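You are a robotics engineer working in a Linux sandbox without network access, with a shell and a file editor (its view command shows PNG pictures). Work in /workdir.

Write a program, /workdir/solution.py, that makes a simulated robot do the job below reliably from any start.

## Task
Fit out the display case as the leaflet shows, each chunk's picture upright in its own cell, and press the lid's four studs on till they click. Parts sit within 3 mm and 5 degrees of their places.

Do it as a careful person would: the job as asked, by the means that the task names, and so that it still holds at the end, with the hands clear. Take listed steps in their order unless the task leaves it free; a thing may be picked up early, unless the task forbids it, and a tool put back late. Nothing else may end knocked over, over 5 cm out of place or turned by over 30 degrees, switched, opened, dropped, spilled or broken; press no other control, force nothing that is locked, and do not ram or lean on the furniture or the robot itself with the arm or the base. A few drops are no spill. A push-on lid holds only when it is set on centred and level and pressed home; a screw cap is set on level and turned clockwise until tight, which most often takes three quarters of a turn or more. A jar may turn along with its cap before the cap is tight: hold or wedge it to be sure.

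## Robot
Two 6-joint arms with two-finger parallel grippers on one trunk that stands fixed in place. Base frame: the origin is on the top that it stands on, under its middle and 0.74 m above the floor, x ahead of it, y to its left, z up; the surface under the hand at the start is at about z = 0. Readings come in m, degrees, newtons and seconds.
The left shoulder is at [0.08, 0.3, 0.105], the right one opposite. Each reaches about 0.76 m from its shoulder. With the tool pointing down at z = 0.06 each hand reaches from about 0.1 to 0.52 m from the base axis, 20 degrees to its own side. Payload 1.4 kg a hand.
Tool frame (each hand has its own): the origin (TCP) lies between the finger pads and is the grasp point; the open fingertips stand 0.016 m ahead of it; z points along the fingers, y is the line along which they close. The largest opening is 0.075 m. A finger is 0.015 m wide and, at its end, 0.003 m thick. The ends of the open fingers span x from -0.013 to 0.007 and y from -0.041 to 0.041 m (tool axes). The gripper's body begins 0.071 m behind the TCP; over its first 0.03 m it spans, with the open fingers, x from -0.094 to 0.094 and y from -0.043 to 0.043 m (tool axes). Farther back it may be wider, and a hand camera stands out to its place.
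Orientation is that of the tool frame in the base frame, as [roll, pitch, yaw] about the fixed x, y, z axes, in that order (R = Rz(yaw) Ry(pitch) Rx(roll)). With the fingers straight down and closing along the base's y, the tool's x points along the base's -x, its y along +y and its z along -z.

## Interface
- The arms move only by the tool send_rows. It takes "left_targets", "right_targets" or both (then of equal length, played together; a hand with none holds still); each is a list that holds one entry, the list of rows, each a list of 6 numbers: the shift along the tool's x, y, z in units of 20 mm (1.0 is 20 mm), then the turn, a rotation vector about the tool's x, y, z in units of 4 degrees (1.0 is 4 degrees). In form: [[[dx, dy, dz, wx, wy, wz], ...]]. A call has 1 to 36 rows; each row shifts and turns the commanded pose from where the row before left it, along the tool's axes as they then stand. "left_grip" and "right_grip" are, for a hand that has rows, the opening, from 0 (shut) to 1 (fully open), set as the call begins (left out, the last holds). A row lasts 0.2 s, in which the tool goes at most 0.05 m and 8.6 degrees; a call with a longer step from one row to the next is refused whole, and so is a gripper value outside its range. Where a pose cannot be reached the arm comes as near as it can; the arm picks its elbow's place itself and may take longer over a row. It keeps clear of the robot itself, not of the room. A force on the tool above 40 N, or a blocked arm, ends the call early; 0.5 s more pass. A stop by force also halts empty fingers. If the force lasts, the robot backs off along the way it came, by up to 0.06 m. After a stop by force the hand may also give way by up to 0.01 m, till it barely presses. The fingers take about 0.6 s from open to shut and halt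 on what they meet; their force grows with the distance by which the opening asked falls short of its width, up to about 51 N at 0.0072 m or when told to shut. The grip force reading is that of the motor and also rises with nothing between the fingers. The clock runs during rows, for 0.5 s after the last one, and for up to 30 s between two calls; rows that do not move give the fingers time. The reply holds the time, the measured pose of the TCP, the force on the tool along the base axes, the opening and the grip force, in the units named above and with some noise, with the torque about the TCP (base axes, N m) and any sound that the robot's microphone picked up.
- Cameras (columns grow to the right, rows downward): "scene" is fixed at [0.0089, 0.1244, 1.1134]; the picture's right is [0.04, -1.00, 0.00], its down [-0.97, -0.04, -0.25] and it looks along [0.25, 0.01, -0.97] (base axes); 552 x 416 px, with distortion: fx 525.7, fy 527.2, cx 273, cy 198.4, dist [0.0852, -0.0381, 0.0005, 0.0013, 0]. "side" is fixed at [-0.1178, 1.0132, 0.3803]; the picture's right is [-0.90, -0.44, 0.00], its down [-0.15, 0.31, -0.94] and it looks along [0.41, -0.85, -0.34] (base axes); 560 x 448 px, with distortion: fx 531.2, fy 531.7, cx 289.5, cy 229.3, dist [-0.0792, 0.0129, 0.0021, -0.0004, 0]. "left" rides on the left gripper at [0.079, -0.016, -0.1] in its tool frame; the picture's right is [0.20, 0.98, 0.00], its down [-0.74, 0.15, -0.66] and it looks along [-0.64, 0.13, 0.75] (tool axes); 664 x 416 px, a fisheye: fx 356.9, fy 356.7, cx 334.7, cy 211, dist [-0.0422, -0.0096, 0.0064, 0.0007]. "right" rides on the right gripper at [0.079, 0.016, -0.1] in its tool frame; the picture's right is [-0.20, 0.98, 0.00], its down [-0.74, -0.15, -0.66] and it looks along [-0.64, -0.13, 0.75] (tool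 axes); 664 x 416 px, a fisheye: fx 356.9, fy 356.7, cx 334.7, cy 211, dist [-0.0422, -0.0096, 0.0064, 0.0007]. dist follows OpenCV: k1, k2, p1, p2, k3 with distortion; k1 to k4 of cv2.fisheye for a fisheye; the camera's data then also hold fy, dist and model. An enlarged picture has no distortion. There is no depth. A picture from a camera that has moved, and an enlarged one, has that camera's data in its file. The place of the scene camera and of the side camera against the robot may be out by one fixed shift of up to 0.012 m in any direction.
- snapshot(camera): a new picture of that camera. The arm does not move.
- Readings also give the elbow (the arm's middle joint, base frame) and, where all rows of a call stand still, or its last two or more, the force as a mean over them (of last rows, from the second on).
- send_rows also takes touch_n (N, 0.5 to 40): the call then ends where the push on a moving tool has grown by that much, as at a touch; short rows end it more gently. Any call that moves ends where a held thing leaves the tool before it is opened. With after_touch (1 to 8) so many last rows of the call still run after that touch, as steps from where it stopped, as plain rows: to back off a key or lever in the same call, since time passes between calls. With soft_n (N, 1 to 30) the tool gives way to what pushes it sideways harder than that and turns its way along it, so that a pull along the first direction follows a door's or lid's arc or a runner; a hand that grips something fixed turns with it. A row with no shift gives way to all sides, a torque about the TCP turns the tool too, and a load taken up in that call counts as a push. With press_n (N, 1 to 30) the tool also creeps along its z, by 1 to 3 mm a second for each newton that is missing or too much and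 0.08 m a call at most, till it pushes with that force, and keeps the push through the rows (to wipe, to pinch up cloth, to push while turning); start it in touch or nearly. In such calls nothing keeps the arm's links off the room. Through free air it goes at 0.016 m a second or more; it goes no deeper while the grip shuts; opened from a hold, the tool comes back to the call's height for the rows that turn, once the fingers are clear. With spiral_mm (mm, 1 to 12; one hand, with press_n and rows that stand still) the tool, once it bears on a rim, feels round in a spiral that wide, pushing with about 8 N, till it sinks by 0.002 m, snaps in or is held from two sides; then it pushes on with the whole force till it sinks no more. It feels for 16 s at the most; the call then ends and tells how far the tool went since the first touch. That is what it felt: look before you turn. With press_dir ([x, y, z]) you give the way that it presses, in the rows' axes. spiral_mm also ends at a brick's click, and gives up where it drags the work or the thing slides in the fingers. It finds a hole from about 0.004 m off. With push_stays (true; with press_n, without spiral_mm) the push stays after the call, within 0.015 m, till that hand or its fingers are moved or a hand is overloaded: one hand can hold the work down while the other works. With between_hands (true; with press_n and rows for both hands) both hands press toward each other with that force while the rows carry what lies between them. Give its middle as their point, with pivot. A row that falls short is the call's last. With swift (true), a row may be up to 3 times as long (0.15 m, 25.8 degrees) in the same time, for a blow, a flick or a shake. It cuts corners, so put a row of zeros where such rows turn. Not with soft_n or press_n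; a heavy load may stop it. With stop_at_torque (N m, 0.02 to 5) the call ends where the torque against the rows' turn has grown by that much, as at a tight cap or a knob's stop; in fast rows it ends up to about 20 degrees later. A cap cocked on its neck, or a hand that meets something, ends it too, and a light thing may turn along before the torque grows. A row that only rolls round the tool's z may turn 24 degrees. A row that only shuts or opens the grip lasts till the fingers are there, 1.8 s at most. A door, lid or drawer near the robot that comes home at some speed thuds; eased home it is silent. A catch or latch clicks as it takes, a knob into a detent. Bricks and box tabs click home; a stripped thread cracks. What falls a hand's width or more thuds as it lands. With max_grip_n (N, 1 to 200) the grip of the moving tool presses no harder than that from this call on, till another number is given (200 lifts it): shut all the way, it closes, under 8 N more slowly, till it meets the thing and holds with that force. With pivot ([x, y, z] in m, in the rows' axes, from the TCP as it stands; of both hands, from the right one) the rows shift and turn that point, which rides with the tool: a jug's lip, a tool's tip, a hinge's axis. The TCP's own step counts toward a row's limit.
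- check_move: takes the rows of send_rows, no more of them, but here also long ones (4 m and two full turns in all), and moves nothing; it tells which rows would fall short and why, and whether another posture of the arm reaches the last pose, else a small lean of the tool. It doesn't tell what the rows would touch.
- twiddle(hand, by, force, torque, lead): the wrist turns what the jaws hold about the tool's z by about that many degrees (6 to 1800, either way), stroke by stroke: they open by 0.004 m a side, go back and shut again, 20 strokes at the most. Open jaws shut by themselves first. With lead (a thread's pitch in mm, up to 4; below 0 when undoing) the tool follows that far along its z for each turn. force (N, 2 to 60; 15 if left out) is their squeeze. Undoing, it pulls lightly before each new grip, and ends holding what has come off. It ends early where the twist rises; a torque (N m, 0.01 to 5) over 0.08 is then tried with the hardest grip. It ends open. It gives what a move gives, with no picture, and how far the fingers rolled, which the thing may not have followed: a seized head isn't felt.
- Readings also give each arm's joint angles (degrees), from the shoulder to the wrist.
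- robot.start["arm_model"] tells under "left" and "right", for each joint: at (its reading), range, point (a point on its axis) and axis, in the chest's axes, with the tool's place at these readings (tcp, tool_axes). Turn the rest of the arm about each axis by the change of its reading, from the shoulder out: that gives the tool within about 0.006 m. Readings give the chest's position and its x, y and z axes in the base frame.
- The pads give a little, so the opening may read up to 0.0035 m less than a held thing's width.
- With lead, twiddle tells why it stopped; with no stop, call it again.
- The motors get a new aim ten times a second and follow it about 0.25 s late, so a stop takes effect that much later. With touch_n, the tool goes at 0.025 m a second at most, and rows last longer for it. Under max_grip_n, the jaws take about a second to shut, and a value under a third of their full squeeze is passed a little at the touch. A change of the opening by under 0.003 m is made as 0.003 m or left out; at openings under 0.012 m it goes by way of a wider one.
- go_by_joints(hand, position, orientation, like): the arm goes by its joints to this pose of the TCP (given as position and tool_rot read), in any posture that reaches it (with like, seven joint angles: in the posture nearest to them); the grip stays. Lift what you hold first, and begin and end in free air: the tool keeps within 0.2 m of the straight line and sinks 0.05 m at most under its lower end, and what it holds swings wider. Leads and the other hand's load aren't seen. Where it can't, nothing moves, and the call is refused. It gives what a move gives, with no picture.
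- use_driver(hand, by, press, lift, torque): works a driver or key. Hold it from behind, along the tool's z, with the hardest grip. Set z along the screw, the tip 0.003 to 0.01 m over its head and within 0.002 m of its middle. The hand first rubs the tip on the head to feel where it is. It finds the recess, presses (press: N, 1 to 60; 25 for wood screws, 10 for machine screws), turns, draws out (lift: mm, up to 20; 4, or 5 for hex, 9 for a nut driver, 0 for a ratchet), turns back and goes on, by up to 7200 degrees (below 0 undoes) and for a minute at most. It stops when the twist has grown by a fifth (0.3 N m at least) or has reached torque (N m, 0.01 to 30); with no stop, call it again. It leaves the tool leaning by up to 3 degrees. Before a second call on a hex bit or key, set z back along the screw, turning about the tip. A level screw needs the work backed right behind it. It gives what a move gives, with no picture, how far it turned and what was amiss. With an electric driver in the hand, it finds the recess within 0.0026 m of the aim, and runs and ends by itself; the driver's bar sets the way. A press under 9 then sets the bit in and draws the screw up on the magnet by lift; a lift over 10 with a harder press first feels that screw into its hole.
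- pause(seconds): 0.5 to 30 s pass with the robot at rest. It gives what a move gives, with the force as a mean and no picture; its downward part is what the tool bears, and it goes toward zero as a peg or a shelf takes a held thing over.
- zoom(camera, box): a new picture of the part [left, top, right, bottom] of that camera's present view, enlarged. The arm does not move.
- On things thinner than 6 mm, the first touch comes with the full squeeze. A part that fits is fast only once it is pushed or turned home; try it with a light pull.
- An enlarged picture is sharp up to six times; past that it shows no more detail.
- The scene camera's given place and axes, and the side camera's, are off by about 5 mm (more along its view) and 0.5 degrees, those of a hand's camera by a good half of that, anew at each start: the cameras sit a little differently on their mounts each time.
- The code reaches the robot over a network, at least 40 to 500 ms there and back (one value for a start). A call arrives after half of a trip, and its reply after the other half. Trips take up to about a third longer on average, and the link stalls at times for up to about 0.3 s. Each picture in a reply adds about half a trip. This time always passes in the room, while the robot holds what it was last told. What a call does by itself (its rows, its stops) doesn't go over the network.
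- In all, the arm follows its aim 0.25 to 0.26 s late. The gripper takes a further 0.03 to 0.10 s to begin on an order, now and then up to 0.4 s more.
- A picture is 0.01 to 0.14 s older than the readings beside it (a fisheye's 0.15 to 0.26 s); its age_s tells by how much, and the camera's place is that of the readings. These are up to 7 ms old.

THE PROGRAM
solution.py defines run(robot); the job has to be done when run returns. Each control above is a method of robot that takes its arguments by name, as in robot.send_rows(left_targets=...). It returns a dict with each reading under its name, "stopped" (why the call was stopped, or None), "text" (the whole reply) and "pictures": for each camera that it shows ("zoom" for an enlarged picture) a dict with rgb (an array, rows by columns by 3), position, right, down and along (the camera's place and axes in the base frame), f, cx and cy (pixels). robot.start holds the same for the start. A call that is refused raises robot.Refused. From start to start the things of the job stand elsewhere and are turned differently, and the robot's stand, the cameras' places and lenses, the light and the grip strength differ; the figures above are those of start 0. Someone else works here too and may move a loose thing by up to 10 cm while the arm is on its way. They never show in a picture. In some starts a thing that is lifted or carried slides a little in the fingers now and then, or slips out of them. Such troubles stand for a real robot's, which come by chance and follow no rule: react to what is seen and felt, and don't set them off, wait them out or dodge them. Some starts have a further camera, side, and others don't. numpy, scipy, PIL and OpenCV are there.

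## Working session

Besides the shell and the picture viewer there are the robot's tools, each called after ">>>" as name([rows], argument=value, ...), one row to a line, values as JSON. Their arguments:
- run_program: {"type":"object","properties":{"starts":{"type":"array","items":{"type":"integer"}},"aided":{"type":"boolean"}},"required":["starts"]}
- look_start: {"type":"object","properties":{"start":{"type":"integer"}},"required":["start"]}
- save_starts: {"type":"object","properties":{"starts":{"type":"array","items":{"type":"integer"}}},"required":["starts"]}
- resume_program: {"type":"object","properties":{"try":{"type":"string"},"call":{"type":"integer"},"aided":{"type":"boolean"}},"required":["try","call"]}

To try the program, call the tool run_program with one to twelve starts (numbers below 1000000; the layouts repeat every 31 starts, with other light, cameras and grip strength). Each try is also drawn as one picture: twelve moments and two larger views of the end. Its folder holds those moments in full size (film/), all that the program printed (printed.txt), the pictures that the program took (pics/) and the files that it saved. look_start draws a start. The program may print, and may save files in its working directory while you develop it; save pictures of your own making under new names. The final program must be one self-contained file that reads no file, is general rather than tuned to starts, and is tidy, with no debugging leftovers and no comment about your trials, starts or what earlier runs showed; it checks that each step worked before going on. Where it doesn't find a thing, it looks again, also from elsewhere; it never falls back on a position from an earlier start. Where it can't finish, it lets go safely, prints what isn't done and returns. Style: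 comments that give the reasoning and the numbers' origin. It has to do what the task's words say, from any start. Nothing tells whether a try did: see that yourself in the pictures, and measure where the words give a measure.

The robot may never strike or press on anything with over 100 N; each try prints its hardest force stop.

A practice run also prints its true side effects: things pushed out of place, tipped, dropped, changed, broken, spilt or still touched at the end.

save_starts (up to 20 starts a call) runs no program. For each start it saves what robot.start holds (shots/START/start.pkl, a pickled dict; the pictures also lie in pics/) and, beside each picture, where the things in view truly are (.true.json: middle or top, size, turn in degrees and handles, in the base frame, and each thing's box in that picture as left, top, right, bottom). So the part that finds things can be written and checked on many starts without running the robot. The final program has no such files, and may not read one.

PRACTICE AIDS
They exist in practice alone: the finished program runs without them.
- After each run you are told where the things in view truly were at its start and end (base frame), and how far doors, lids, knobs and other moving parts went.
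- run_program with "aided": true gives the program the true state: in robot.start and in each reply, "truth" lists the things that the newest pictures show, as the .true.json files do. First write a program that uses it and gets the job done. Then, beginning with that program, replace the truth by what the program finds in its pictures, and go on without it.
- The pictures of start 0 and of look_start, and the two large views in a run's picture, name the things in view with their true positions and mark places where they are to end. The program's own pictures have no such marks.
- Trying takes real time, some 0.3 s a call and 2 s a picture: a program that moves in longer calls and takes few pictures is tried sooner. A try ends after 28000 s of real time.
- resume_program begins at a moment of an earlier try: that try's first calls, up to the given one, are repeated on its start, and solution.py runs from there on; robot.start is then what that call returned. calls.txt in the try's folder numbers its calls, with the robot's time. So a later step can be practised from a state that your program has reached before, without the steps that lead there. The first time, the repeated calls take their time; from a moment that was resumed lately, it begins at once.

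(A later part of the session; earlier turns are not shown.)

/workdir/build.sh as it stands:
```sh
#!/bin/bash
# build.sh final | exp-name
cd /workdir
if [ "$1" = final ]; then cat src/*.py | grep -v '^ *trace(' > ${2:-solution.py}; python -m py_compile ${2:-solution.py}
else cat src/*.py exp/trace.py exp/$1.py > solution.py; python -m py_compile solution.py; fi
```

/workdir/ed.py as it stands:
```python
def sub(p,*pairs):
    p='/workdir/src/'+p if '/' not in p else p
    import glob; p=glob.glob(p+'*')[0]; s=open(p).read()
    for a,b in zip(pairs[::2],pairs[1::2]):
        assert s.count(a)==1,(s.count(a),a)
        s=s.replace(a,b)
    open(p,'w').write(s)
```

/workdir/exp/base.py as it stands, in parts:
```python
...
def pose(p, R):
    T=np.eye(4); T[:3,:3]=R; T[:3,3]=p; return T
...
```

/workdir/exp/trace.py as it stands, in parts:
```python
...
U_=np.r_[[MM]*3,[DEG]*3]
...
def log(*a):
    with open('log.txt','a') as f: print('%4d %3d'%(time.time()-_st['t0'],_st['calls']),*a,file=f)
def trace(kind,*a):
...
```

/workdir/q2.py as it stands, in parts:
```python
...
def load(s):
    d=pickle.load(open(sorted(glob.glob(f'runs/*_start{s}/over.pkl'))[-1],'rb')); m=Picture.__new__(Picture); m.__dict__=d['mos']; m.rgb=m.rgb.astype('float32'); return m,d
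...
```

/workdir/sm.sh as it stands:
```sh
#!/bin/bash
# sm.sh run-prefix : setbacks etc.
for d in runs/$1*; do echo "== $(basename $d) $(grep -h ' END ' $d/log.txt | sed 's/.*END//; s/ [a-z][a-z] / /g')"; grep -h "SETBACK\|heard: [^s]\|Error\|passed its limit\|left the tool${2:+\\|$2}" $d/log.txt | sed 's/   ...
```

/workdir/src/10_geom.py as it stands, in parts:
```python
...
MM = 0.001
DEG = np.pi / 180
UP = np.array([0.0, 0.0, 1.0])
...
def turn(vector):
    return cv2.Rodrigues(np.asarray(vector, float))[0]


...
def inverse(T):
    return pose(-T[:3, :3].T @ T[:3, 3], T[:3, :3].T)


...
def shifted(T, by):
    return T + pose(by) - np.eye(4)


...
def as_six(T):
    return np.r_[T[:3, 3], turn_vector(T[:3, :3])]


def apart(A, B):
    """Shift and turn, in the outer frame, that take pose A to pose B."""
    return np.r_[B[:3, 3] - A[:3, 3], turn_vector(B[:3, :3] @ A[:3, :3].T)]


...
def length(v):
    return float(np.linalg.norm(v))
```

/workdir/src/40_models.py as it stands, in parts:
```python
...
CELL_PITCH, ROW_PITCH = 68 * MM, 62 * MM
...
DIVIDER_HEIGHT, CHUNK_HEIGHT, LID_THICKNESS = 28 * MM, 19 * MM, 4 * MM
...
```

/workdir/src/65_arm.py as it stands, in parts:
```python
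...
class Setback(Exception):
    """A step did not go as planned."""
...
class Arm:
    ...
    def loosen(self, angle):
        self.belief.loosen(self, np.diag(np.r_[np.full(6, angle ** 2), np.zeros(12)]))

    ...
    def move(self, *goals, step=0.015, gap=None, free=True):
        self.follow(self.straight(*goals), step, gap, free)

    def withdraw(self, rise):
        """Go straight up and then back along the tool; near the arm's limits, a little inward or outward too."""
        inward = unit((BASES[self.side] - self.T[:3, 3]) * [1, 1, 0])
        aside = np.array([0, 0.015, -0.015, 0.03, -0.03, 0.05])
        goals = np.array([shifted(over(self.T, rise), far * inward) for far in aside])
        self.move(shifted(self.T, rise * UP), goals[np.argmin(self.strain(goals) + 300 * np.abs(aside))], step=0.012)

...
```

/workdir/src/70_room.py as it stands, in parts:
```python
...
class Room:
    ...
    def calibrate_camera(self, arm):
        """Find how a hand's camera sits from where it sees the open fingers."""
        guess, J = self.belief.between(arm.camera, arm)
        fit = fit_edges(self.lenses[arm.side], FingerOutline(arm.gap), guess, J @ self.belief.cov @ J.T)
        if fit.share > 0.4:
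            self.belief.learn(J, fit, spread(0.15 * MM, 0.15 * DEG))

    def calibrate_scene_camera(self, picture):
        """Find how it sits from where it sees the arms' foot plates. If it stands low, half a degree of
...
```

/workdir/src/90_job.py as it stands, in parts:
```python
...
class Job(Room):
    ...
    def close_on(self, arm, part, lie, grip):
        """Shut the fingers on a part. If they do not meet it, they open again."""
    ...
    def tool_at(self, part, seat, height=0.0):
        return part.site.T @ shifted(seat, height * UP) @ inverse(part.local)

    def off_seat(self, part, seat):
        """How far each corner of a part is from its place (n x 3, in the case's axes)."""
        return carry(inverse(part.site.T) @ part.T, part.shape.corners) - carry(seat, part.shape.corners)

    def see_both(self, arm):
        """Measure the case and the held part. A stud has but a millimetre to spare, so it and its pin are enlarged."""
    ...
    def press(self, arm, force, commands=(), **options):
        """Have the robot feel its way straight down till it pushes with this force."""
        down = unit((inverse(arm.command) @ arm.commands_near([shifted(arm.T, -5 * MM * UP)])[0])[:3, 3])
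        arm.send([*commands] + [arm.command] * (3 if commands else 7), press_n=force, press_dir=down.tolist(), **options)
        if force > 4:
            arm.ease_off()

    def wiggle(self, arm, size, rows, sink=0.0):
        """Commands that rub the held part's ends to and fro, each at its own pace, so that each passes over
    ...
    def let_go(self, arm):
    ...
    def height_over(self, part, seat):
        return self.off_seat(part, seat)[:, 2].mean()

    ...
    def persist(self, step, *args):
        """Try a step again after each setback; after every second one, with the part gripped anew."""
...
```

```bash
cd /workdir && grep -h "LEFT .* divider" runs/0[4-6]*/log.txt | sed 's/.*TRUE \[\(.*\)\] yaw \(.*\)/\1 \2/' | awk '{print $3, "tilt", $6}' | sort | uniq -c; export OMP_NUM_THREADS=1 PYTHONPATH=.:$PYTHONPATH; python - <<'E'
from ed import sub
sub('90','''        held = self.close_on(arm, part, lie, grip)
        arm.withdraw(rise)
        if not held:
            part.known = False
            raise Setback(f"the fingers missed the {part.name}")
''','''        if not self.close_on(arm, part, lie, grip):
            arm.withdraw(rise)
            part.known = False
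            raise Setback(f"the fingers missed the {part.name}")
        self.lift(arm, rise)
        arm.withdraw(0)

    def lift(self, arm, rise):
        """Lift a part straight up. If it binds in the case, that comes along with its 5 N and is set down again."""
        part = arm.load
        arm.move(shifted(arm.T, rise * UP), step=0.008)
        if arm.bearing < -part.weight - 2.7 and length(apart(self.case.T, part.T)[:2]) < 0.16:
            self.press(arm, 9, [arm.command] * 24)
            self.case.loosen([5 * MM, 5 * MM, 0], [0, 0, 2 * DEG])
            self.let_go(arm)
            raise Setback(f"the {part.name} is stuck in the case")
''','''            self.press(arm, 4, self.wiggle(arm, 1.5 * MM, 18))
            self.see_both(arm)
            trace("after wiggle", as_six(inverse(seat) @ inverse(self.case.T) @ divider.T) / U_)
            if self.height_over(divider, seat) < 8 * MM:        # with one end stuck on the rim, it would be 14 mm
                return self.press(arm, 12)
''','''            for force in 4, 7, 10:      # held a little askew, it binds on its way down
                self.press(arm, force, self.wiggle(arm, 1.5 * MM, 18))
                self.see_both(arm)
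                trace("after wiggle", as_six(inverse(seat) @ inverse(self.case.T) @ divider.T) / U_)
                if self.height_over(divider, seat) < 8 * MM:        # with one end stuck on the rim, it would be 14 mm
                    return self.press(arm, 12)
                if self.off_seat(divider, seat)[:, 2].max() > DIVIDER_HEIGHT - 8 * MM:
                    break
''','''        arm.move(shifted(arm.T, 2 * sunk * UP), self.tool_at(part, rest, sunk), step=0.008)
''','''        for _ in range(2):      # if it has tipped, one end is in twice as deep as its middle
            self.lift(arm, sunk)
        arm.move(self.tool_at(part, rest, sunk), step=0.008)
''','''            arm.move(shifted(arm.T, 0.02 * UP), step=0.008)     # higher up, the sheet's edges stand out against the mat again
''','''            self.lift(arm, 0.02)        # higher up, the sheet's edges stand out against the mat again
''')
sub('80','''    symmetric, gives, tolerance = True, (1.0, 0.7, 0.7, 1.0), np.array([6, 6, 9]) * MM
''','''    symmetric, gives, tolerance = True, (1.0, 0.7, 0.7, 1.0), np.array([6, 6, 9]) * MM
    weight = 0.7        # newtons, as a hand feels it
''','''    least = 60
''','''    least, weight = 60, 2.7
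''')
E
cat exp/e5.py; cat exp/e9.py; ls exp
```

```text
    336 14.5 tilt 0
      1 14.5 tilt 1
import traceback
_run=run
def verdict(robot):
    T=robot.snapshot(camera='scene').get('truth') or []
    c=[t for t in T if t['name'].startswith('disp')]
    if not c: return log('END no case in view')
    C=standing(*c[0]['centre'][:2],c[0]['yaw']*DEG); out=[]
    for k,col in enumerate(CHUNKS):
        for t in T:
            if t['name'].startswith(col):
                d=carry(inverse(C),np.array(t['centre']))[:2]-[(k%4-1.5)*CELL_PITCH,(0.5-k//4)*ROW_PITCH]
                out.append('%s %.1f/%d'%(col[:2],length(d)/MM,(t['yaw']-c[0]['yaw']+180)%360-180))
    log('END',*out)
def run(robot):
    try: _run(robot); verdict(robot); log('DONE')
    except Exception: log(traceback.format_exc())
# forced slips of dividers
import traceback
_send=Arm.send; _rng=np.random.default_rng(int(time.time()*1000)%100000); _arm={'left':0}
def send(self,commands,gap=None,**o):
    if _arm['left']>0 and self.load and self.load.lie is self.load.upright and gap is None and not o:
        if len(commands)>=_arm['left']:
            k=_arm['left']; _arm['left']=0
            _send(self,commands[:k]); log('DROP',self.load.name,self.T[:3,3])
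            _send(self,commands[k:k+3] or [self.command]*3,self.gap+0.007); _send(self,[self.command]*4,0.0); self.command=self.reading
            return 'dropped'
        _arm['left']-=len(commands)
    return _send(self,commands,gap,**o)
Arm.send=send
def run(robot):
    try:
        job=Job(robot); job.persist(job.survey); job.persist(job.find_front)
        for part in PARTS(job):
            _arm['left']=int(_rng.integers(4,30))
            job.persist(job.install,part)
        log('DONE')
    except Exception: log(traceback.format_exc())
PARTS=lambda job: job.dividers
base.py
e1.py
e10.py
e11.py
e12.py
e13.py
e14.py
e15.py
e16.py
e2.py
e3.py
e4.py
e5.py
e6.py
e7.py
e8.py
e9.py
raw.py
rs.py
trace.py
```

```bash
cd /workdir && export OMP_NUM_THREADS=1 PYTHONPATH=.:$PYTHONPATH; python - <<'E'
from ed import sub
sub('90','''        if not self.close_on(arm, part, lie, grip):
            arm.withdraw(rise)
            part.known = False
            raise Setback(f"the fingers missed the {part.name}")
        self.lift(arm, rise)
        arm.withdraw(0)

    def lift(self, arm, rise):
        """Lift a part straight up. If it binds in the case, that comes along with its 5 N and is set down again."""
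        part = arm.load
        arm.move(shifted(arm.T, rise * UP), step=0.008)
        if arm.bearing < -part.weight - 2.7 and length(apart(self.case.T, part.T)[:2]) < 0.16:
''','''        held = self.close_on(arm, part, lie, grip)
        self.raise_hand(arm, rise)
        if not held:
            part.known = False
            raise Setback(f"the fingers missed the {part.name}")

    def raise_hand(self, arm, rise):
        in_case = arm.load and (np.abs((inverse(self.case.T) @ arm.load.T)[:2, 3]) < [2 * CELL_PITCH, ROW_PITCH]).all()
        if in_case:
            self.lift_out(arm, rise)
        arm.withdraw(0 if in_case else rise)

    def lift_out(self, arm, rise):
        """Lift a part straight up. If it binds in the case, that comes along with its 5 N and is set down again."""
        part = arm.load
        arm.move(shifted(arm.T, rise * UP), step=0.008)
        if arm.bearing < -part.weight - 2.7:
''','self.lift(arm, sunk)','self.lift_out(arm, sunk)','self.lift(arm, 0.02)        #','self.lift_out(arm, 0.02)    #',
'''                with contextlib.suppress(Setback):
                    arm.withdraw(0.03)
''','''                with contextlib.suppress(Setback):
                    self.raise_hand(arm, 0.03)
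''')
E
cat > exp/e17.py <<'E'
# dividers only; the short ones are held askew so that they bind
import traceback
_tool_at=Job.tool_at
_rng=np.random.default_rng(int(time.time()*1000)%100000)
_bias={}
_threading=Job.threading
def threading(self,arm,seat,size):
    cmds=_threading(self,arm,seat,size); part=arm.load
    if part.name not in _bias:
        _bias[part.name]=b=np.array([_rng.choice([-1,1])*_rng.uniform(1,5),_rng.choice([-1,1])*_rng.uniform(0,5)*(part.name[0]=='s'),_rng.uniform(-1.5,1.5)]); log('ASKEW',b)
        P=cmds[-1]@part.local
        cmds+=[P@pose(-3*MM*s*UP,turn(b*DEG*s))@inverse(part.local) for s in np.linspace(0.2,1,5)]
    return cmds
Job.threading=threading
def run(robot):
    try:
        job=Job(robot); job.calibrate_scene_camera(job.lenses["scene"])
        for arm in job.arms: job.calibrate_camera(arm)
        job.persist(job.survey); job.persist(job.find_front)
        for part in job.dividers: job.persist(job.install,part)
        log('DONE')
    except Exception: log(traceback.format_exc())
E
./build.sh e17
```

```text
(no output)
```

>>> run_program(starts=[157,76,84,112,156,93], aided=true)

```text
start 157: the program ran to its end; ended at 449 s after 187 calls; force stops 0; side effects: none; picture: runs/066_start157/film.png
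truly, at the start (base frame, m): display case middle [0.325, -0.19, 0.024], turned 101.0 degrees; long divider middle [0.336, 0.135, 0.019], turned -72.0 degrees; short divider middle [0.245, 0.105, 0.019], turned -72.0 degrees; short divider middle [0.275, 0.115, 0.019], turned -72.0 degrees; short divider middle [0.306, 0.125, 0.019], turned -72.0 degrees; red painted chunk middle [0.277, -0.436, 0.01], turned -55.0 degrees; yellow painted chunk middle [0.095, -0.608, 0.01], turned -172.0 degrees; blue painted chunk middle [0.333, -0.546, 0.01], turned -15.0 degrees; pink painted chunk middle [0.177, -0.464, 0.01], turned 157.0 degrees; green painted chunk middle [0.125, -0.353, 0.01], turned 84.0 degrees; black painted chunk middle [0.468, -0.327, 0.01], turned 15.0 degrees; orange painted chunk middle [0.521, -0.574, 0.01], turned -161.0 degrees; purple painted chunk middle [0.436, -0.656, 0.01], turned 129.0 degrees; clear lid middle [0.529, -0.454, 0.012], turned -177.0 degrees; press stud middle [0.218, 0.009, 0.008], turned 19.0 degrees; press stud middle [0.141, -0.047, 0.008], turned -63.0 degrees
truly, at the end (base frame, m): display case middle [0.324, -0.191, 0.024], turned 100.0 degrees; long divider middle [0.323, -0.192, 0.022], turned 100.0 degrees; short divider middle [0.311, -0.125, 0.022], turned -170.0 degrees; short divider middle [0.335, -0.258, 0.022], turned -170.0 degrees; short divider middle [0.323, -0.192, 0.022], turned -170.0 degrees; red painted chunk middle [0.277, -0.436, 0.01], turned -55.0 degrees; yellow painted chunk middle [0.095, -0.608, 0.01], turned -172.0 degrees; blue painted chunk middle [0.333, -0.546, 0.01], turned -15.0 degrees; pink painted chunk middle [0.177, -0.464, 0.01], turned 157.0 degrees; green painted chunk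 middle [0.125, -0.353, 0.01], turned 84.0 degrees; black painted chunk middle [0.468, -0.327, 0.01], turned 15.0 degrees; orange painted chunk middle [0.521, -0.574, 0.01], turned -161.0 degrees; purple painted chunk middle [0.436, -0.656, 0.01], turned 129.0 degrees; clear lid middle [0.529, -0.454, 0.012], turned -177.0 degrees; press stud middle [0.218, 0.009, 0.008], turned 19.0 degrees; press stud middle [0.141, -0.047, 0.008], turned -63.0 degrees

start 76: the program ran to its end; ended at 464 s after 168 calls; force stops 0; side effects: none; picture: runs/066_start76/film.png
truly, at the start (base frame, m): display case middle [0.272, 0.114, 0.024], turned -171.0 degrees; long divider middle [0.344, 0.558, 0.019], turned -100.0 degrees; short divider middle [0.249, 0.575, 0.019], turned -100.0 degrees; short divider middle [0.281, 0.569, 0.019], turned -100.0 degrees; short divider middle [0.312, 0.564, 0.019], turned -100.0 degrees; red painted chunk middle [0.116, -0.187, 0.01], turned 157.0 degrees; yellow painted chunk middle [0.325, -0.289, 0.01], turned -47.0 degrees; blue painted chunk middle [0.288, -0.071, 0.01], turned 102.0 degrees; pink painted chunk middle [0.182, -0.135, 0.01], turned 158.0 degrees; green painted chunk middle [0.153, -0.283, 0.01], turned -39.0 degrees; black painted chunk middle [0.277, -0.126, 0.01], turned -93.0 degrees; orange painted chunk middle [0.204, -0.044, 0.01], turned 148.0 degrees; purple painted chunk middle [0.259, 0.29, 0.01], turned -89.0 degrees; clear lid middle [0.546, -0.145, 0.012], turned 155.0 degrees; press stud middle [0.325, 0.315, 0.008], turned -9.0 degrees; press stud middle [0.425, 0.266, 0.008], turned -1.0 degrees
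truly, at the end (base frame, m): display case middle [0.273, 0.113, 0.024], turned -171.0 degrees; long divider middle [0.273, 0.113, 0.022], turned -171.0 degrees; short divider middle [0.206, 0.103, 0.022], turned 99.0 degrees; short divider middle [0.341, 0.123, 0.022], turned 99.0 degrees; short divider middle [0.273, 0.113, 0.022], turned 99.0 degrees; red painted chunk middle [0.116, -0.187, 0.01], turned 157.0 degrees; yellow painted chunk middle [0.325, -0.289, 0.01], turned -47.0 degrees; blue painted chunk middle [0.288, -0.071, 0.01], turned 102.0 degrees; pink painted chunk middle [0.182, -0.135, 0.01], turned 158.0 degrees; green painted chunk middle [0.153, -0.283, 0.01], turned -39.0 degrees; black painted chunk middle [0.277, -0.126, 0.01], turned -93.0 degrees; orange painted chunk middle [0.204, -0.044, 0.01], turned 148.0 degrees; purple painted chunk middle [0.259, 0.29, 0.01], turned -89.0 degrees; clear lid middle [0.546, -0.145, 0.012], turned 155.0 degrees; press stud middle [0.325, 0.315, 0.008], turned -9.0 degrees; press stud middle [0.425, 0.266, 0.008], turned -1.0 degrees

start 84: the program ran to its end; ended at 911 s after 380 calls; force stops 0; side effects: case short2 is still touched; picture: runs/066_start84/film.png
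truly, at the start (base frame, m): display case middle [0.233, -0.118, 0.024], turned 107.0 degrees; long divider middle [0.32, 0.235, 0.019], turned -90.0 degrees; short divider middle [0.224, 0.235, 0.019], turned -90.0 degrees; short divider middle [0.256, 0.235, 0.019], turned -90.0 degrees; short divider middle [0.288, 0.235, 0.019], turned -90.0 degrees; red painted chunk middle [0.319, -0.649, 0.01], turned -67.0 degrees; yellow painted chunk middle [0.169, -0.488, 0.01], turned 144.0 degrees; blue painted chunk middle [0.187, -0.642, 0.01], turned -128.0 degrees; pink painted chunk middle [0.3, -0.463, 0.01], turned 2.0 degrees; green painted chunk middle [0.52, -0.304, 0.01], turned -99.0 degrees; black painted chunk middle [0.403, -0.263, 0.01], turned -121.0 degrees; orange painted chunk middle [0.323, -0.4, 0.01], turned 0.0 degrees; purple painted chunk middle [0.407, -0.1, 0.01], turned -45.0 degrees; clear lid middle [0.506, -0.544, 0.012], turned 122.0 degrees; press stud middle [0.087, 0.103, 0.008], turned 179.0 degrees; press stud middle [0.577, 0.275, 0.008], turned -14.0 degrees
truly, at the end (base frame, m): display case middle [0.233, -0.118, 0.024], turned 107.0 degrees; long divider middle [0.233, -0.119, 0.022], turned -73.0 degrees; short divider middle [0.223, 0.235, 0.019], turned -90.0 degrees; short divider middle [0.255, 0.235, 0.019], turned -90.0 degrees; short divider middle [0.253, 0.144, 0.088], turned 2.0 degrees; red painted chunk middle [0.319, -0.649, 0.01], turned -67.0 degrees; yellow painted chunk middle [0.169, -0.488, 0.01], turned 144.0 degrees; pink painted chunk middle [0.3, -0.463, 0.01], turned 2.0 degrees; green painted chunk middle [0.52, -0.304, 0.01], turned -99.0 degrees; black painted chunk middle [0.403, -0.263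, 0.01], turned -121.0 degrees; orange painted chunk middle [0.323, -0.4, 0.01], turned 0.0 degrees; purple painted chunk middle [0.407, -0.1, 0.01], turned -45.0 degrees; clear lid middle [0.506, -0.544, 0.012], turned 122.0 degrees; press stud middle [0.087, 0.103, 0.008], turned 179.0 degrees; press stud middle [0.577, 0.275, 0.008], turned -14.0 degrees; press stud middle [0.396, 0.029, 0.008], turned -49.0 degrees

start 112: the program ran to its end; ended at 480 s after 177 calls; force stops 0; side effects: none; picture: runs/066_start112/film.png
truly, at the start (base frame, m): display case middle [0.287, 0.152, 0.024], turned -171.0 degrees; long divider middle [0.399, 0.464, 0.019], turned -84.0 degrees; short divider middle [0.303, 0.453, 0.019], turned -84.0 degrees; short divider middle [0.335, 0.457, 0.019], turned -84.0 degrees; short divider middle [0.367, 0.46, 0.019], turned -84.0 degrees; red painted chunk middle [0.249, -0.258, 0.01], turned -32.0 degrees; yellow painted chunk middle [0.387, -0.187, 0.01], turned -72.0 degrees; blue painted chunk middle [0.132, -0.238, 0.01], turned 20.0 degrees; pink painted chunk middle [0.323, -0.242, 0.01], turned 67.0 degrees; green painted chunk middle [0.265, -0.034, 0.01], turned 143.0 degrees; black painted chunk middle [0.111, -0.078, 0.01], turned 50.0 degrees; orange painted chunk middle [0.092, -0.158, 0.01], turned -141.0 degrees; purple painted chunk middle [0.343, -0.032, 0.01], turned 16.0 degrees; clear lid middle [0.581, -0.206, 0.012], turned 72.0 degrees; press stud middle [0.454, 0.336, 0.008], turned -80.0 degrees; press stud middle [0.45, 0.376, 0.008], turned -70.0 degrees
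truly, at the end (base frame, m): display case middle [0.29, 0.15, 0.024], turned -170.0 degrees; long divider middle [0.29, 0.15, 0.022], turned 10.0 degrees; short divider middle [0.223, 0.138, 0.022], turned 100.0 degrees; short divider middle [0.357, 0.162, 0.022], turned 100.0 degrees; short divider middle [0.29, 0.15, 0.022], turned 100.0 degrees; red painted chunk middle [0.249, -0.258, 0.01], turned -32.0 degrees; yellow painted chunk middle [0.387, -0.187, 0.01], turned -72.0 degrees; blue painted chunk middle [0.132, -0.238, 0.01], turned 20.0 degrees; pink painted chunk middle [0.323, -0.242, 0.01], turned 67.0 degrees; green painted chunk middle [0.265, -0.034, 0.01], turned 143.0 degrees; black painted chunk middle [0.111, -0.078, 0.01], turned 50.0 degrees; orange painted chunk middle [0.092, -0.158, 0.01], turned -141.0 degrees; purple painted chunk middle [0.343, -0.032, 0.01], turned 16.0 degrees; clear lid middle [0.581, -0.206, 0.012], turned 72.0 degrees; press stud middle [0.454, 0.336, 0.008], turned -80.0 degrees; press stud middle [0.45, 0.376, 0.008], turned -70.0 degrees

start 156: the program ran to its end; ended at 481 s after 170 calls; force stops 0; side effects: none; picture: runs/066_start156/film.png
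truly, at the start (base frame, m): display case middle [0.324, 0.163, 0.024], turned 95.0 degrees; long divider middle [0.276, 0.564, 0.019], turned -72.0 degrees; short divider middle [0.185, 0.535, 0.019], turned -72.0 degrees; short divider middle [0.215, 0.545, 0.019], turned -72.0 degrees; short divider middle [0.246, 0.555, 0.019], turned -72.0 degrees; red painted chunk middle [0.346, -0.095, 0.01], turned 104.0 degrees; yellow painted chunk middle [0.403, -0.307, 0.01], turned 31.0 degrees; blue painted chunk middle [0.127, -0.156, 0.01], turned -120.0 degrees; pink painted chunk middle [0.147, 0.204, 0.01], turned 130.0 degrees; green painted chunk middle [0.461, 0.051, 0.01], turned -102.0 degrees; black painted chunk middle [0.097, 0.061, 0.01], turned -80.0 degrees; orange painted chunk middle [0.376, -0.229, 0.01], turned 106.0 degrees; purple painted chunk middle [0.182, 0.075, 0.01], turned -81.0 degrees; clear lid middle [0.557, -0.104, 0.012], turned -175.0 degrees; press stud middle [0.46, 0.257, 0.008], turned 160.0 degrees; press stud middle [0.172, 0.362, 0.008], turned 110.0 degrees
truly, at the end (base frame, m): display case middle [0.323, 0.164, 0.024], turned 95.0 degrees; long divider middle [0.324, 0.163, 0.022], turned 95.0 degrees; short divider middle [0.318, 0.231, 0.022], turned -175.0 degrees; short divider middle [0.329, 0.096, 0.022], turned -175.0 degrees; short divider middle [0.323, 0.163, 0.022], turned -175.0 degrees; red painted chunk middle [0.346, -0.095, 0.01], turned 104.0 degrees; yellow painted chunk middle [0.403, -0.307, 0.01], turned 31.0 degrees; blue painted chunk middle [0.127, -0.156, 0.01], turned -120.0 degrees; pink painted chunk middle [0.147, 0.204, 0.01], turned 130.0 degrees; green painted chunk middle [0.461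, 0.051, 0.01], turned -102.0 degrees; black painted chunk middle [0.097, 0.061, 0.01], turned -80.0 degrees; orange painted chunk middle [0.376, -0.229, 0.01], turned 106.0 degrees; purple painted chunk middle [0.182, 0.075, 0.01], turned -81.0 degrees; clear lid middle [0.557, -0.104, 0.012], turned -175.0 degrees; press stud middle [0.46, 0.257, 0.008], turned 160.0 degrees; press stud middle [0.172, 0.362, 0.008], turned 110.0 degrees

start 93: the program ran to its end; ended at 591 s after 215 calls; force stops 0; side effects: none; picture: runs/066_start93/film.png
truly, at the start (base frame, m): display case middle [0.363, 0.103, 0.024], turned -176.0 degrees; long divider middle [0.249, 0.432, 0.019], turned -110.0 degrees; short divider middle [0.159, 0.465, 0.019], turned -110.0 degrees; short divider middle [0.189, 0.454, 0.019], turned -110.0 degrees; short divider middle [0.219, 0.443, 0.019], turned -110.0 degrees; red painted chunk middle [0.191, 0.226, 0.01], turned -88.0 degrees; yellow painted chunk middle [0.093, 0.0, 0.01], turned 175.0 degrees; blue painted chunk middle [0.348, -0.129, 0.01], turned 149.0 degrees; pink painted chunk middle [0.434, 0.325, 0.01], turned 30.0 degrees; green painted chunk middle [0.15, -0.174, 0.01], turned 97.0 degrees; black painted chunk middle [0.329, -0.037, 0.01], turned 19.0 degrees; orange painted chunk middle [0.321, -0.21, 0.01], turned -28.0 degrees; purple painted chunk middle [0.228, -0.159, 0.01], turned 4.0 degrees; clear lid middle [0.559, -0.132, 0.012], turned -2.0 degrees; press stud middle [0.098, 0.561, 0.008], turned 155.0 degrees; press stud middle [0.407, 0.451, 0.008], turned -112.0 degrees
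truly, at the end (base frame, m): display case middle [0.363, 0.107, 0.024], turned -176.0 degrees; long divider middle [0.363, 0.107, 0.022], turned -176.0 degrees; short divider middle [0.296, 0.102, 0.022], turned 95.0 degrees; short divider middle [0.431, 0.112, 0.022], turned 94.0 degrees; short divider middle [0.363, 0.107, 0.022], turned 94.0 degrees; red painted chunk middle [0.191, 0.226, 0.01], turned -88.0 degrees; yellow painted chunk middle [0.093, 0.0, 0.01], turned 175.0 degrees; blue painted chunk middle [0.348, -0.129, 0.01], turned 149.0 degrees; pink painted chunk middle [0.434, 0.325, 0.01], turned 30.0 degrees; green painted chunk middle [0.15, -0.174, 0.01], turned 97.0 degrees; black painted chunk middle [0.329, -0.037, 0.01], turned 19.0 degrees; orange painted chunk middle [0.321, -0.21, 0.01], turned -28.0 degrees; purple painted chunk middle [0.228, -0.159, 0.01], turned 4.0 degrees; clear lid middle [0.559, -0.132, 0.012], turned -2.0 degrees; press stud middle [0.098, 0.561, 0.008], turned 155.0 degrees; press stud middle [0.407, 0.451, 0.008], turned -112.0 degrees
```

```bash
cd /workdir && ./sm.sh 066 "" 22; for s in 157 76 112 156 93; do echo "= $s"; grep -h "after wiggle" runs/066_start$s/log.txt | sed 's/.*\[//; s/\]//' | awk '{printf "%.0f ", $3}'; echo; done; echo = 84; grep -v "fit#" runs/066_start84/log.txt | awk '/plan short divider 1/{f=1} f' | sed 's/  */ /g' | cut -c1-150 | head -75
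```

```text
== 066_start112 
 297 98 SETBACK#1 the short divider 2 is stuck in the case @ place slot_in level lift_out
 432 142 SETBACK#2 the short divider 3 is stuck in the case @ place slot_in level lift_out
== 066_start156 
 426 146 SETBACK#1 the short divider 3 is stuck in the case @ place slot_in level lift_out
== 066_start157 
 242 99 SETBACK#1 the short divider 1 does not sit in its place @ place check_seated
 344 141 SETBACK#2 the short divider 2 is stuck in the case @ place slot_in level lift_out
== 066_start76 
 244 85 SETBACK#1 the short divider 1 does not sit in its place @ place check_seated
== 066_start84 
 244 95 SETBACK#1 the fingers missed the short divider 1 @ place fetch take_up take
 293 126 SETBACK#2 the fingers missed the short divider 1 @ place fetch hand_over
 584 277 SETBACK#9 there is no spot to put the short divider 1 on @ set_aside
 613 291 SETBACK#10 the fingers missed the short divider 1 @ place fetch hand_over
 757 358 SETBACK#13 the short divider 1 was not where it had been @ place fetch take_up take sight_part sight expect
 781 370 SETBACK#14 the short divider 1 was not where it had been @ place fetch take_up drag_clear sight_part sight
 794 378 SETBACK#15 the hands cannot meet to pass the short divider 1 @ place fetch hand_over meeting
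== 066_start93 
= 157
1 12 7 3 21 5 5 
= 76
13 10 6 11 10 7 1 5 17 16 14 0 
= 112
1 6 12 12 10 1 18 10 9 8 
= 156
10 6 19 3 -0 20 8 
= 93
16 16 15 0 1 23 0 14 13 12 -1 
= 84
 205 72 plan short divider 1 at [0.29 0.23 0. ] taking 0.00 direct 3.02 left tilt 0 [0.22 0.11]
 208 73 send l 27 {'left_grip': 0.27} [286.7 206.1 108. ] F [1.25, -0.14, 0.45] gap 0.0202 
 210 75 send l 7 {} [287.3 207.1 59. ] F [-0.03, -0.26, 0.92] gap 0.0202 
 212 77 send l 7 {} [286.8 206.4 34. ] F [-0.08, -0.12, 0.87] gap 0.0202 
 212 77 at grasp [-0.44 0.07 0.13 0.18 0.07 -0.1 ]
 214 78 send l 5 {'left_grip': 0.0} [286.6 206.1 33.7] F [0.47, 0.44, 2.51] gap 0.0052 
 217 79 send l 10 {} [287.5 204.9 104.6] F [0.55, 0.18, -0.69] gap 0.0052 
 222 80 send l 16 {} [189.7 107.8 107.3] F [-0.68, 0.43, -0.51] gap 0.0052 
 223 81 in hand short divider 1 [-26.8 0.07 28.65 179.76 0.01 1.58]
 226 82 send l 13 {} [189.6 108.2 36. ] F [0.12, -0.07, 0.71] gap 0.0052 
 228 83 send l 7 {'press_n': 2} [189. 108.5 31.8] F [0.09, 0.12, 2.24] gap 0.0052 
 229 84 send l 5 {'left_grip': 0.27} [188.5 108.2 31.7] F [-0.3, 0.51, 0.93] gap 0.0202 
 231 85 send l 10 {} [190.8 106.9 105.1] F [0.32, 0.18, -0.47] gap 0.0202 
 231 85 plan short divider 1 at [0.22 0.1 0. ] taking 0.07 direct 0.11 right tilt 5 None
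 232 86 send l 14 {} [300.7 342.1 162.8] F [0.25, -0.23, 0.7] gap 0.0202 
 236 87 send r 33 {'right_grip': 0.27} [243.3 108. 105.7] F [-0.49, -2.45, -0.8] gap 0.0195 
 238 89 send r 8 {} [234.2 85.1 45.4] F [0.81, 2.04, -0.01] gap 0.0195 
 239 90 surprise 4.082467976036446
 239 90 surprise 4.083947264571472
 239 90 surprise 4.057363472136584
 239 90 surprise 3.926238594205836
 240 91 send r 9 {} [238.8 82. 45.3] F [-0.11, -0.1, 0.62] gap 0.0195 
 241 92 send r 4 {} [237.9 82.1 41.5] F [-0.82, -1.64, -0.11] gap 0.0195 
 241 92 at grasp [-0.08 0.6 0.28 0.22 0.13 -0.22]
 242 93 send r 5 {'right_grip': 0.0} [237.6 81.9 40.7] F [-0.2, 0.34, 0.32] gap 0.0 
 243 94 send r 5 {'right_grip': 0.26} [237.5 82.2 40.2] F [-0.48, -1.57, 0.01] gap 0.02 
 244 95 send r 10 {} [233.1 80.8 111.8] F [0.52, -0.07, -0.96] gap 0.02 
 244 95 SETBACK#1 the fingers missed the short divider 1 @ install place fetch take_up take
 245 96 send l 8 {} [252.4 459.3 161.2] F [-0.25, -0.08, -0.08] gap 0.0202 
 248 97 send r 31 {} [ 306.4 -341.3 186.8] F [0.11, 0.59, 0.93] gap 0.02 
 254 104 FOUND short divider 1 ['flat'] [218.7 90.94 3.01] z [ 0.01 -1. 0. ] x [ 1. 0.01 -0. ] TRUE [([0.216, 0.091, 0.003], -179.0, 90)]
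 254 104 plan short divider 1 at [0.22 0.1 0. ] taking 1.71 direct 2.57 left tilt 0 None
 258 105 send l 35 {'left_grip': 0.59} [160.8 94.8 101.5] F [-0.18, 1.03, -0.58] gap 0.0442 
 259 106 FOUND short divider 1 ['flat'] [219.57 90.37 3.07] z [-0.01 -1. 0. ] x [ 1. -0.01 -0. ] TRUE [([0.216, 0.091, 0.003], -179.0, 90)]
 261 107 send l 9 {} [164.6 98.9 26. ] F [-0.42, -0.1, 0.84] gap 0.0442 
 263 109 send l 6 {} [166.2 98.2 14.6] F [-1.16, 0.61, 4.06] gap 0.0442 
 263 110 send l 4 {} [165.7 98.2 14.2] F [-1.5, 0.79, 11.86] gap 0.044 
 264 111 send l 4 {} [165.8 98.1 14.3] F [-1.43, 2.19, 8.91] gap 0.0441 
 264 111 at grasp [-0.72 0.03 -1.43 0.08 0.08 0.1 ]
 266 112 send l 5 {'left_grip': 0.0} [166.7 94.7 14.4] F [-0.11, -0.37, 4.31] gap 0.0269 
 269 113 send l 11 {} [167. 92.7 100.7] F [0.24, 1.13, -0.97] gap 0.0269 
 269 113 meeting -0.04657658465613079 [369.4 15.71 138.44 48.66 -14.78 42.07] [-65.86 -3.19 134.25 -0.96 -26.4 106.24] [ 28.21 22.14 81.83 58.59 -43.9
 272 114 send l 12 {} [330.1 -9.7 125.3] F [-0.26, -0.02, 0.74] gap 0.0269 
 273 115 in hand short divider 1 [ 51.65 -14.56 14.5 -90.57 -0.22 -0.99]
 278 116 send r 16 {'right_grip': 0.4} [365.9 -73. 217.1] F [-2.21, -0.01, -1.7] gap 0.03 
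 281 118 send r 6 {} [353.8 -63.3 207.6] F [2.0, 0.1, 1.42] gap 0.03 
 284 120 send r 6 {} [349.9 -53.6 194.4] F [1.97, 0.4, 0.89] gap 0.03 
 287 122 send r 7 {} [345.3 -31.4 177.6] F [0.48, -0.06, 0.91] gap 0.03 
 288 123 send r 4 {} [346.3 -31.4 175.5] F [0.35, 0.19, 0.48] gap 0.03 
 288 123 at grasp [ 0.34 -0.04 -0.47 -0.06 0.11 0.1 ]
 290 124 send r 5 {'right_grip': 0.0} [346.3 -31.9 172.9] F [-0.38, -0.12, -0.35] gap 0.0 
 291 125 send r 5 {'right_grip': 0.4} [347. -30.9 174.3] F [-1.24, -0.5, -0.75] gap 0.03 
 293 126 send r 8 {} [352.1 -80.3 219.6] F [-2.09, -0.2, -1.5] gap 0.03 
 293 126 SETBACK#2 the fingers missed the short divider 1 @ install place fetch hand_over
 297 127 send r 16 {} [ 295.9 -344.2 178.1] F [-0.27, -0.27, 0.98] gap 0.03 
 307 128 send l 28 {} [270.5 114.5 106.7] F [-1.21, 0.64, -0.6] gap 0.0269 
 308 129 in hand short divider 1 [ 51.9 -14.44 14.03 -90.09 -0.36 -0.64]
 312 130 send l 14 {} [271.4 112. 22.9] F [-0.81, 0.21, 0.14] gap 0.0269 
 313 131 send l 7 {'press_n': 2} [270.2 112.2 18.4] F [0.06, -0.2, 0.95] gap 0.0269 
 314 132 send l 5 {'left_grip': 0.59} [271.1 108.2 18.7] F [0.86, -1.92, 5.02] gap 0.0437 
 316 133 send l 11 {} [273.7 109.2 105.3] F [-0.4, 0.02, -0.92] gap 0.0439 
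 318 134 send l 15 {} [243.7 458.9 160.9] F [0.4, -0.4, 0.76] gap 0.0439 
 323 141 FOUND short divider 1 ['flat'] [222.82 105.01 3.01] z [-0.02 1. 0. ] x [-1. -0.02 0. ] TRUE [([0.219, 0.107, 0.003], 2.0, 90)]
 323 141 plan short divider 1 at [0.22 0.09 0. ] taking 1.72 direct 2.58 left tilt 0 None
 325 142 send l 15 {'left_grip': 0.59} [272.9 113.9 105.5] F [-1.23, 0.74, -0.46] gap 0.0439 
 326 143 FOUND short divider 1 ['flat'] [222.77 104.83 2.92] z [-0.01 1. 0. ] x [-1. -0.01 0. ] TRUE [([0.219, 0.107, 0.003], 2.0, 90)]
 328 144 send l 8 {} [270.4 115.5 34.1] F [0.11, -0.42, 0.53] gap 0.0439 
 330 146 send l 6 {} [271.5 111.5 18. ] F [0.01, 1.13, 4.47] gap 0.0438 
 330 147 send l 4 {} [271.9 112. 18. ] F [1.03, 0.48, 5.07] gap 0.0438 
 330 147 at grasp [-0.72 0.66 -0.32 -0.11 -0.16 0.02]
 332 148 send l 5 {'left_grip': 0.0} [271.6 111.9 18. ] F [0.8, -0.17, 5.51] gap 0.0269 
 334 149 send l 11 {} [272.3 113.2 102.5] F [0.06, -0.54, -0.86] gap 0.0269 
 335 149 meeting -0.10888043770653066 [331.99 34.47 133.1 63.5 -7.33 20.96] [-62.71 -10.72 122.89 36.82 -7.81 109.94] [ 28.32 13.43 106.49 30.1 -57.24
 341 150 send l 29 {} [280.2 21.1 126.6] F [1.12, -1.19, 0.65] gap 0.0269 
 342 151 in hand short divider 1 [ 53.99 -14.23 13.61 -90.39 0.06 -0.07]
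```

```bash
cd /workdir && export OMP_NUM_THREADS=1 PYTHONPATH=.:$PYTHONPATH; head -12 runs/066_start84/log.txt | cut -c1-200; awk '($2>=86 && $2<=91)||($2>=116 && $2<=123)' runs/066_start84/log.txt | sed 's/  */ /g' | cut -c1-170; grep -n "def calibrate_camera" -A48 src/70_room.py
```

```text
   0   0 plates 0.9857142857142858 138.0 [-11.     3.26   9.85  -0.19   0.38  -0.39]
   8  11   send l 14 {} [250.7 459.9 170.6] F [0.05, -0.19, 0.9] gap 0.075 
  11  12   send r 24 {} [ -98.7 -490.2  170.7] F [0.29, 0.01, 0.92] gap 0.075 
  18  22   fit#1 case scene 1 share 0.87 n 742 d [ 4.17 -4.3   1.01  0.23 -0.15  2.77] sd [1.14 1.13 1.89 0.23 0.19 0.17]
  18  22   fit#2 case scene 1 share 0.31 n 212 d [-8.9  -1.13  0.02  0.   -0.02  0.66] sd [1.52 1.94 2.41 0.25 0.3  0.47]
  20  22   fit#3 leaflet scene 1 share 0.62 n 136 d [  0.68 -16.49   0.16   0.01  -0.04   1.11] sd [1.69 6.7  3.44 0.25 0.28 0.17]
  20  22   fit#4 leaflet scene 1 share 1.00 n 219 d [ 2.4   9.37  7.68 -0.1  -0.7  -0.54] sd [0.21 1.54 2.3  0.2  0.2  0.07]
  22  22   fit#5 rack scene 1 share 0.78 n 660 d [ 4.25 -5.42 -0.66 -0.07 -0.02 -0.13] sd [0.77 0.71 2.26 0.23 0.2  0.14]
  22  22   fit#6 rack scene 1 share 0.54 n 462 d [-3.93  5.28 -0.25  0.04  0.01 -0.15] sd [0.99 0.82 2.43 0.24 0.21 0.25]
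  67  22   fit#7 red chunk scene 1 share 0.87 n 2285 d [ 0.46 -0.58 -0.4  -0.06 -0.    4.69] sd [0.41 0.29 0.38 0.22 0.17 0.64]
  67  22   fit#8 red chunk scene 1 share 0.87 n 2285 d [-0.62 -0.32 -0.22 -0.02 -0.02 -5.42] sd [0.42 0.32 0.4  0.22 0.17 0.65]
  67  22   fit#9 yellow chunk scene 1 share 0.63 n 2285 d [-0.12 -0.08  0.22 -0.01  0.02  0.14] sd [0.19 0.58 0.5  0.2  0.22 0.79]
 232 86 send l 14 {} [300.7 342.1 162.8] F [0.25, -0.23, 0.7] gap 0.0202 
 236 87 send r 33 {'right_grip': 0.27} [243.3 108. 105.7] F [-0.49, -2.45, -0.8] gap 0.0195 
 237 88 fit#85 short divider 1 right 1 share 0.50 n 69 d [-0.27 21.43 -4.34 2.05 0.15 0.54] sd [6.58 0.14 4.74 0.4 0.93 0.19]
 237 88 fit#86 short divider 1 right 1 share 0.66 n 85 d [10.6 21.55 -5.35 1.95 -0.25 0.54] sd [1.27 0.15 6.14 0.39 1.24 0.16]
 238 89 send r 8 {} [234.2 85.1 45.4] F [0.81, 2.04, -0.01] gap 0.0195 
 239 90 fit#87 short divider 1 right 1 share 0.31 n 39 d [ 0.03 -0.11 0.71 -0.19 -0.01 -0.29] sd [1.12 0.45 4.99 0.64 0.89 0.22]
 239 90 fit#88 short divider 1 right 1 share 0.56 n 67 d [-4.16 1.78 20.91 -5.05 0.5 -0.33] sd [1.31 0.13 5.64 0.27 1.15 0.15]
 239 90 surprise 4.082467976036446
 239 90 surprise 4.083947264571472
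 239 90 surprise 4.057363472136584
 239 90 surprise 3.926238594205836
 240 91 send r 9 {} [238.8 82. 45.3] F [-0.11, -0.1, 0.62] gap 0.0195 
 278 116 send r 16 {'right_grip': 0.4} [365.9 -73. 217.1] F [-2.21, -0.01, -1.7] gap 0.03 
 279 117 fit#102 short divider 1 right 1 share 0.60 n 102 d [-7.82 1.32 15.95 -0.31 -0.1 -0.59] sd [0.92 0.16 4.83 0.54 1.27 0.26]
 279 117 fit#103 short divider 1 right 1 share 0.59 n 100 d [-9.52 1.5 26.01 -0.9 1.66 -0.65] sd [1.7 0.15 5.47 0.5 3.12 0.24]
 281 118 send r 6 {} [353.8 -63.3 207.6] F [2.0, 0.1, 1.42] gap 0.03 
 282 119 fit#104 short divider 1 right 1 share 0.60 n 80 d [-2.93 1.4 14.75 -0.86 -1.13 0.14] sd [0.81 0.16 3.24 0.6 1.31 0.24]
 282 119 fit#105 short divider 1 right 1 share 0.56 n 77 d [-5.02 2.04 26.11 -2.19 -0.28 0.03] sd [1.43 0.15 4.86 0.73 2.58 0.29]
 284 120 send r 6 {} [349.9 -53.6 194.4] F [1.97, 0.4, 0.89] gap 0.03 
 285 121 fit#106 short divider 1 right 1 share 0.53 n 69 d [-1.39 1.3 7.81 -1.13 -0.65 0.1 ] sd [1.13 0.15 2.97 0.6 1.43 0.28]
 285 121 fit#107 short divider 1 right 1 share 0.61 n 53 d [-10.71 2.15 26.22 -4.01 3.1 -0.44] sd [1.37 0.29 2.83 0.56 2.53 0.21]
 287 122 send r 7 {} [345.3 -31.4 177.6] F [0.48, -0.06, 0.91] gap 0.03 
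 288 123 send r 4 {} [346.3 -31.4 175.5] F [0.35, 0.19, 0.48] gap 0.03 
 288 123 at grasp [ 0.34 -0.04 -0.47 -0.06 0.11 0.1 ]
173:    def calibrate_camera(self, arm):
174-        """Find how a hand's camera sits from where it sees the open fingers."""
175-        guess, J = self.belief.between(arm.camera, arm)
176-        fit = fit_edges(self.lenses[arm.side], FingerOutline(arm.gap), guess, J @ self.belief.cov @ J.T)
177-        if fit.share > 0.4:
178-            self.belief.learn(J, fit, spread(0.15 * MM, 0.15 * DEG))
179-
180-    def calibrate_scene_camera(self, picture):
181-        """Find how it sits from where it sees the arms' foot plates. If it stands low, half a degree of
182-        tilt would misplace the wall at the far end of the mat by several centimetres."""
183-        guess, J = self.belief.between(self.cameras["scene"], self.belief)
184-        arms = [solid for arm in self.arms for solid in arm.solids()]
185-        fit = fit_edges(picture, PLATES, guess, J @ self.belief.cov @ J.T, lambda T: [(shape, T @ at) for shape, at in arms])
186-        trace("plates", fit.share, fit.count, as_six(inverse(guess) @ fit.T) / U_)
187-        if fit.share > 0.5 and fit.count > 25:
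188-            self.belief.learn(J, fit, spread(0.7 * MM, 0.15 * DEG))
189-        picture.T = self.cameras["scene"].T
190-
191-    # ---- measuring and finding
192-
193-    def solids(self, without=(), arms=()):
194-        return (FIXTURES + [(thing.shape, thing.T) for thing in self.things if thing.known and thing not in without] +
195-                [solid for arm in arms for solid in arm.solids()])
196-
197-    def hidden(self, camera, points, solids):
198-        view = inverse(self.cameras[camera].T)
199-        X = carry(view, points)
200-        return cast([(shape, view @ T) for shape, T in solids], unit(X))[0] < np.linalg.norm(X, axis=1)
201-
202-    def hand_of(self, frame):
203-        while frame is not self.belief and frame not in self.arms:
204-            frame = frame.parent
205-        return frame
206-
207-    def fit(self, thing, picture, cov):
208-        """Fit a thing about where it is believed to be. What stands or rides with it shifts along with it."""
209-        view = inverse(self.cameras[picture.camera].T)
210-        guess = view @ thing.T
211-        along = [other for other in self.things
212-                 if other.known and other is not thing and self.hand_of(other) is self.hand_of(thing)]
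213-        fixed = [(shape, view @ T) for shape, T in self.solids(along + [thing], self.arms * picture.shows_arms)]
214-        along = [(other.shape, inverse(thing.T) @ other.T) for other in along]
215-        fit = thing.shape.fit(picture, guess, cov + spread(0.05 * MM, 0.02 * DEG),
216-                              lambda T: fixed + [(shape, T @ offset) for shape, offset in along])
217-        trace("fit", thing, [picture], guess, cov, fit, fixed + [(shape, fit.T @ offset) for shape, offset in along])
218-        return fit
219-
220-    def doubt(self, thing, fit, picture):
221-        """The error that a fit has however good it looks. Blur and my sizes misplace an edge a little,
```

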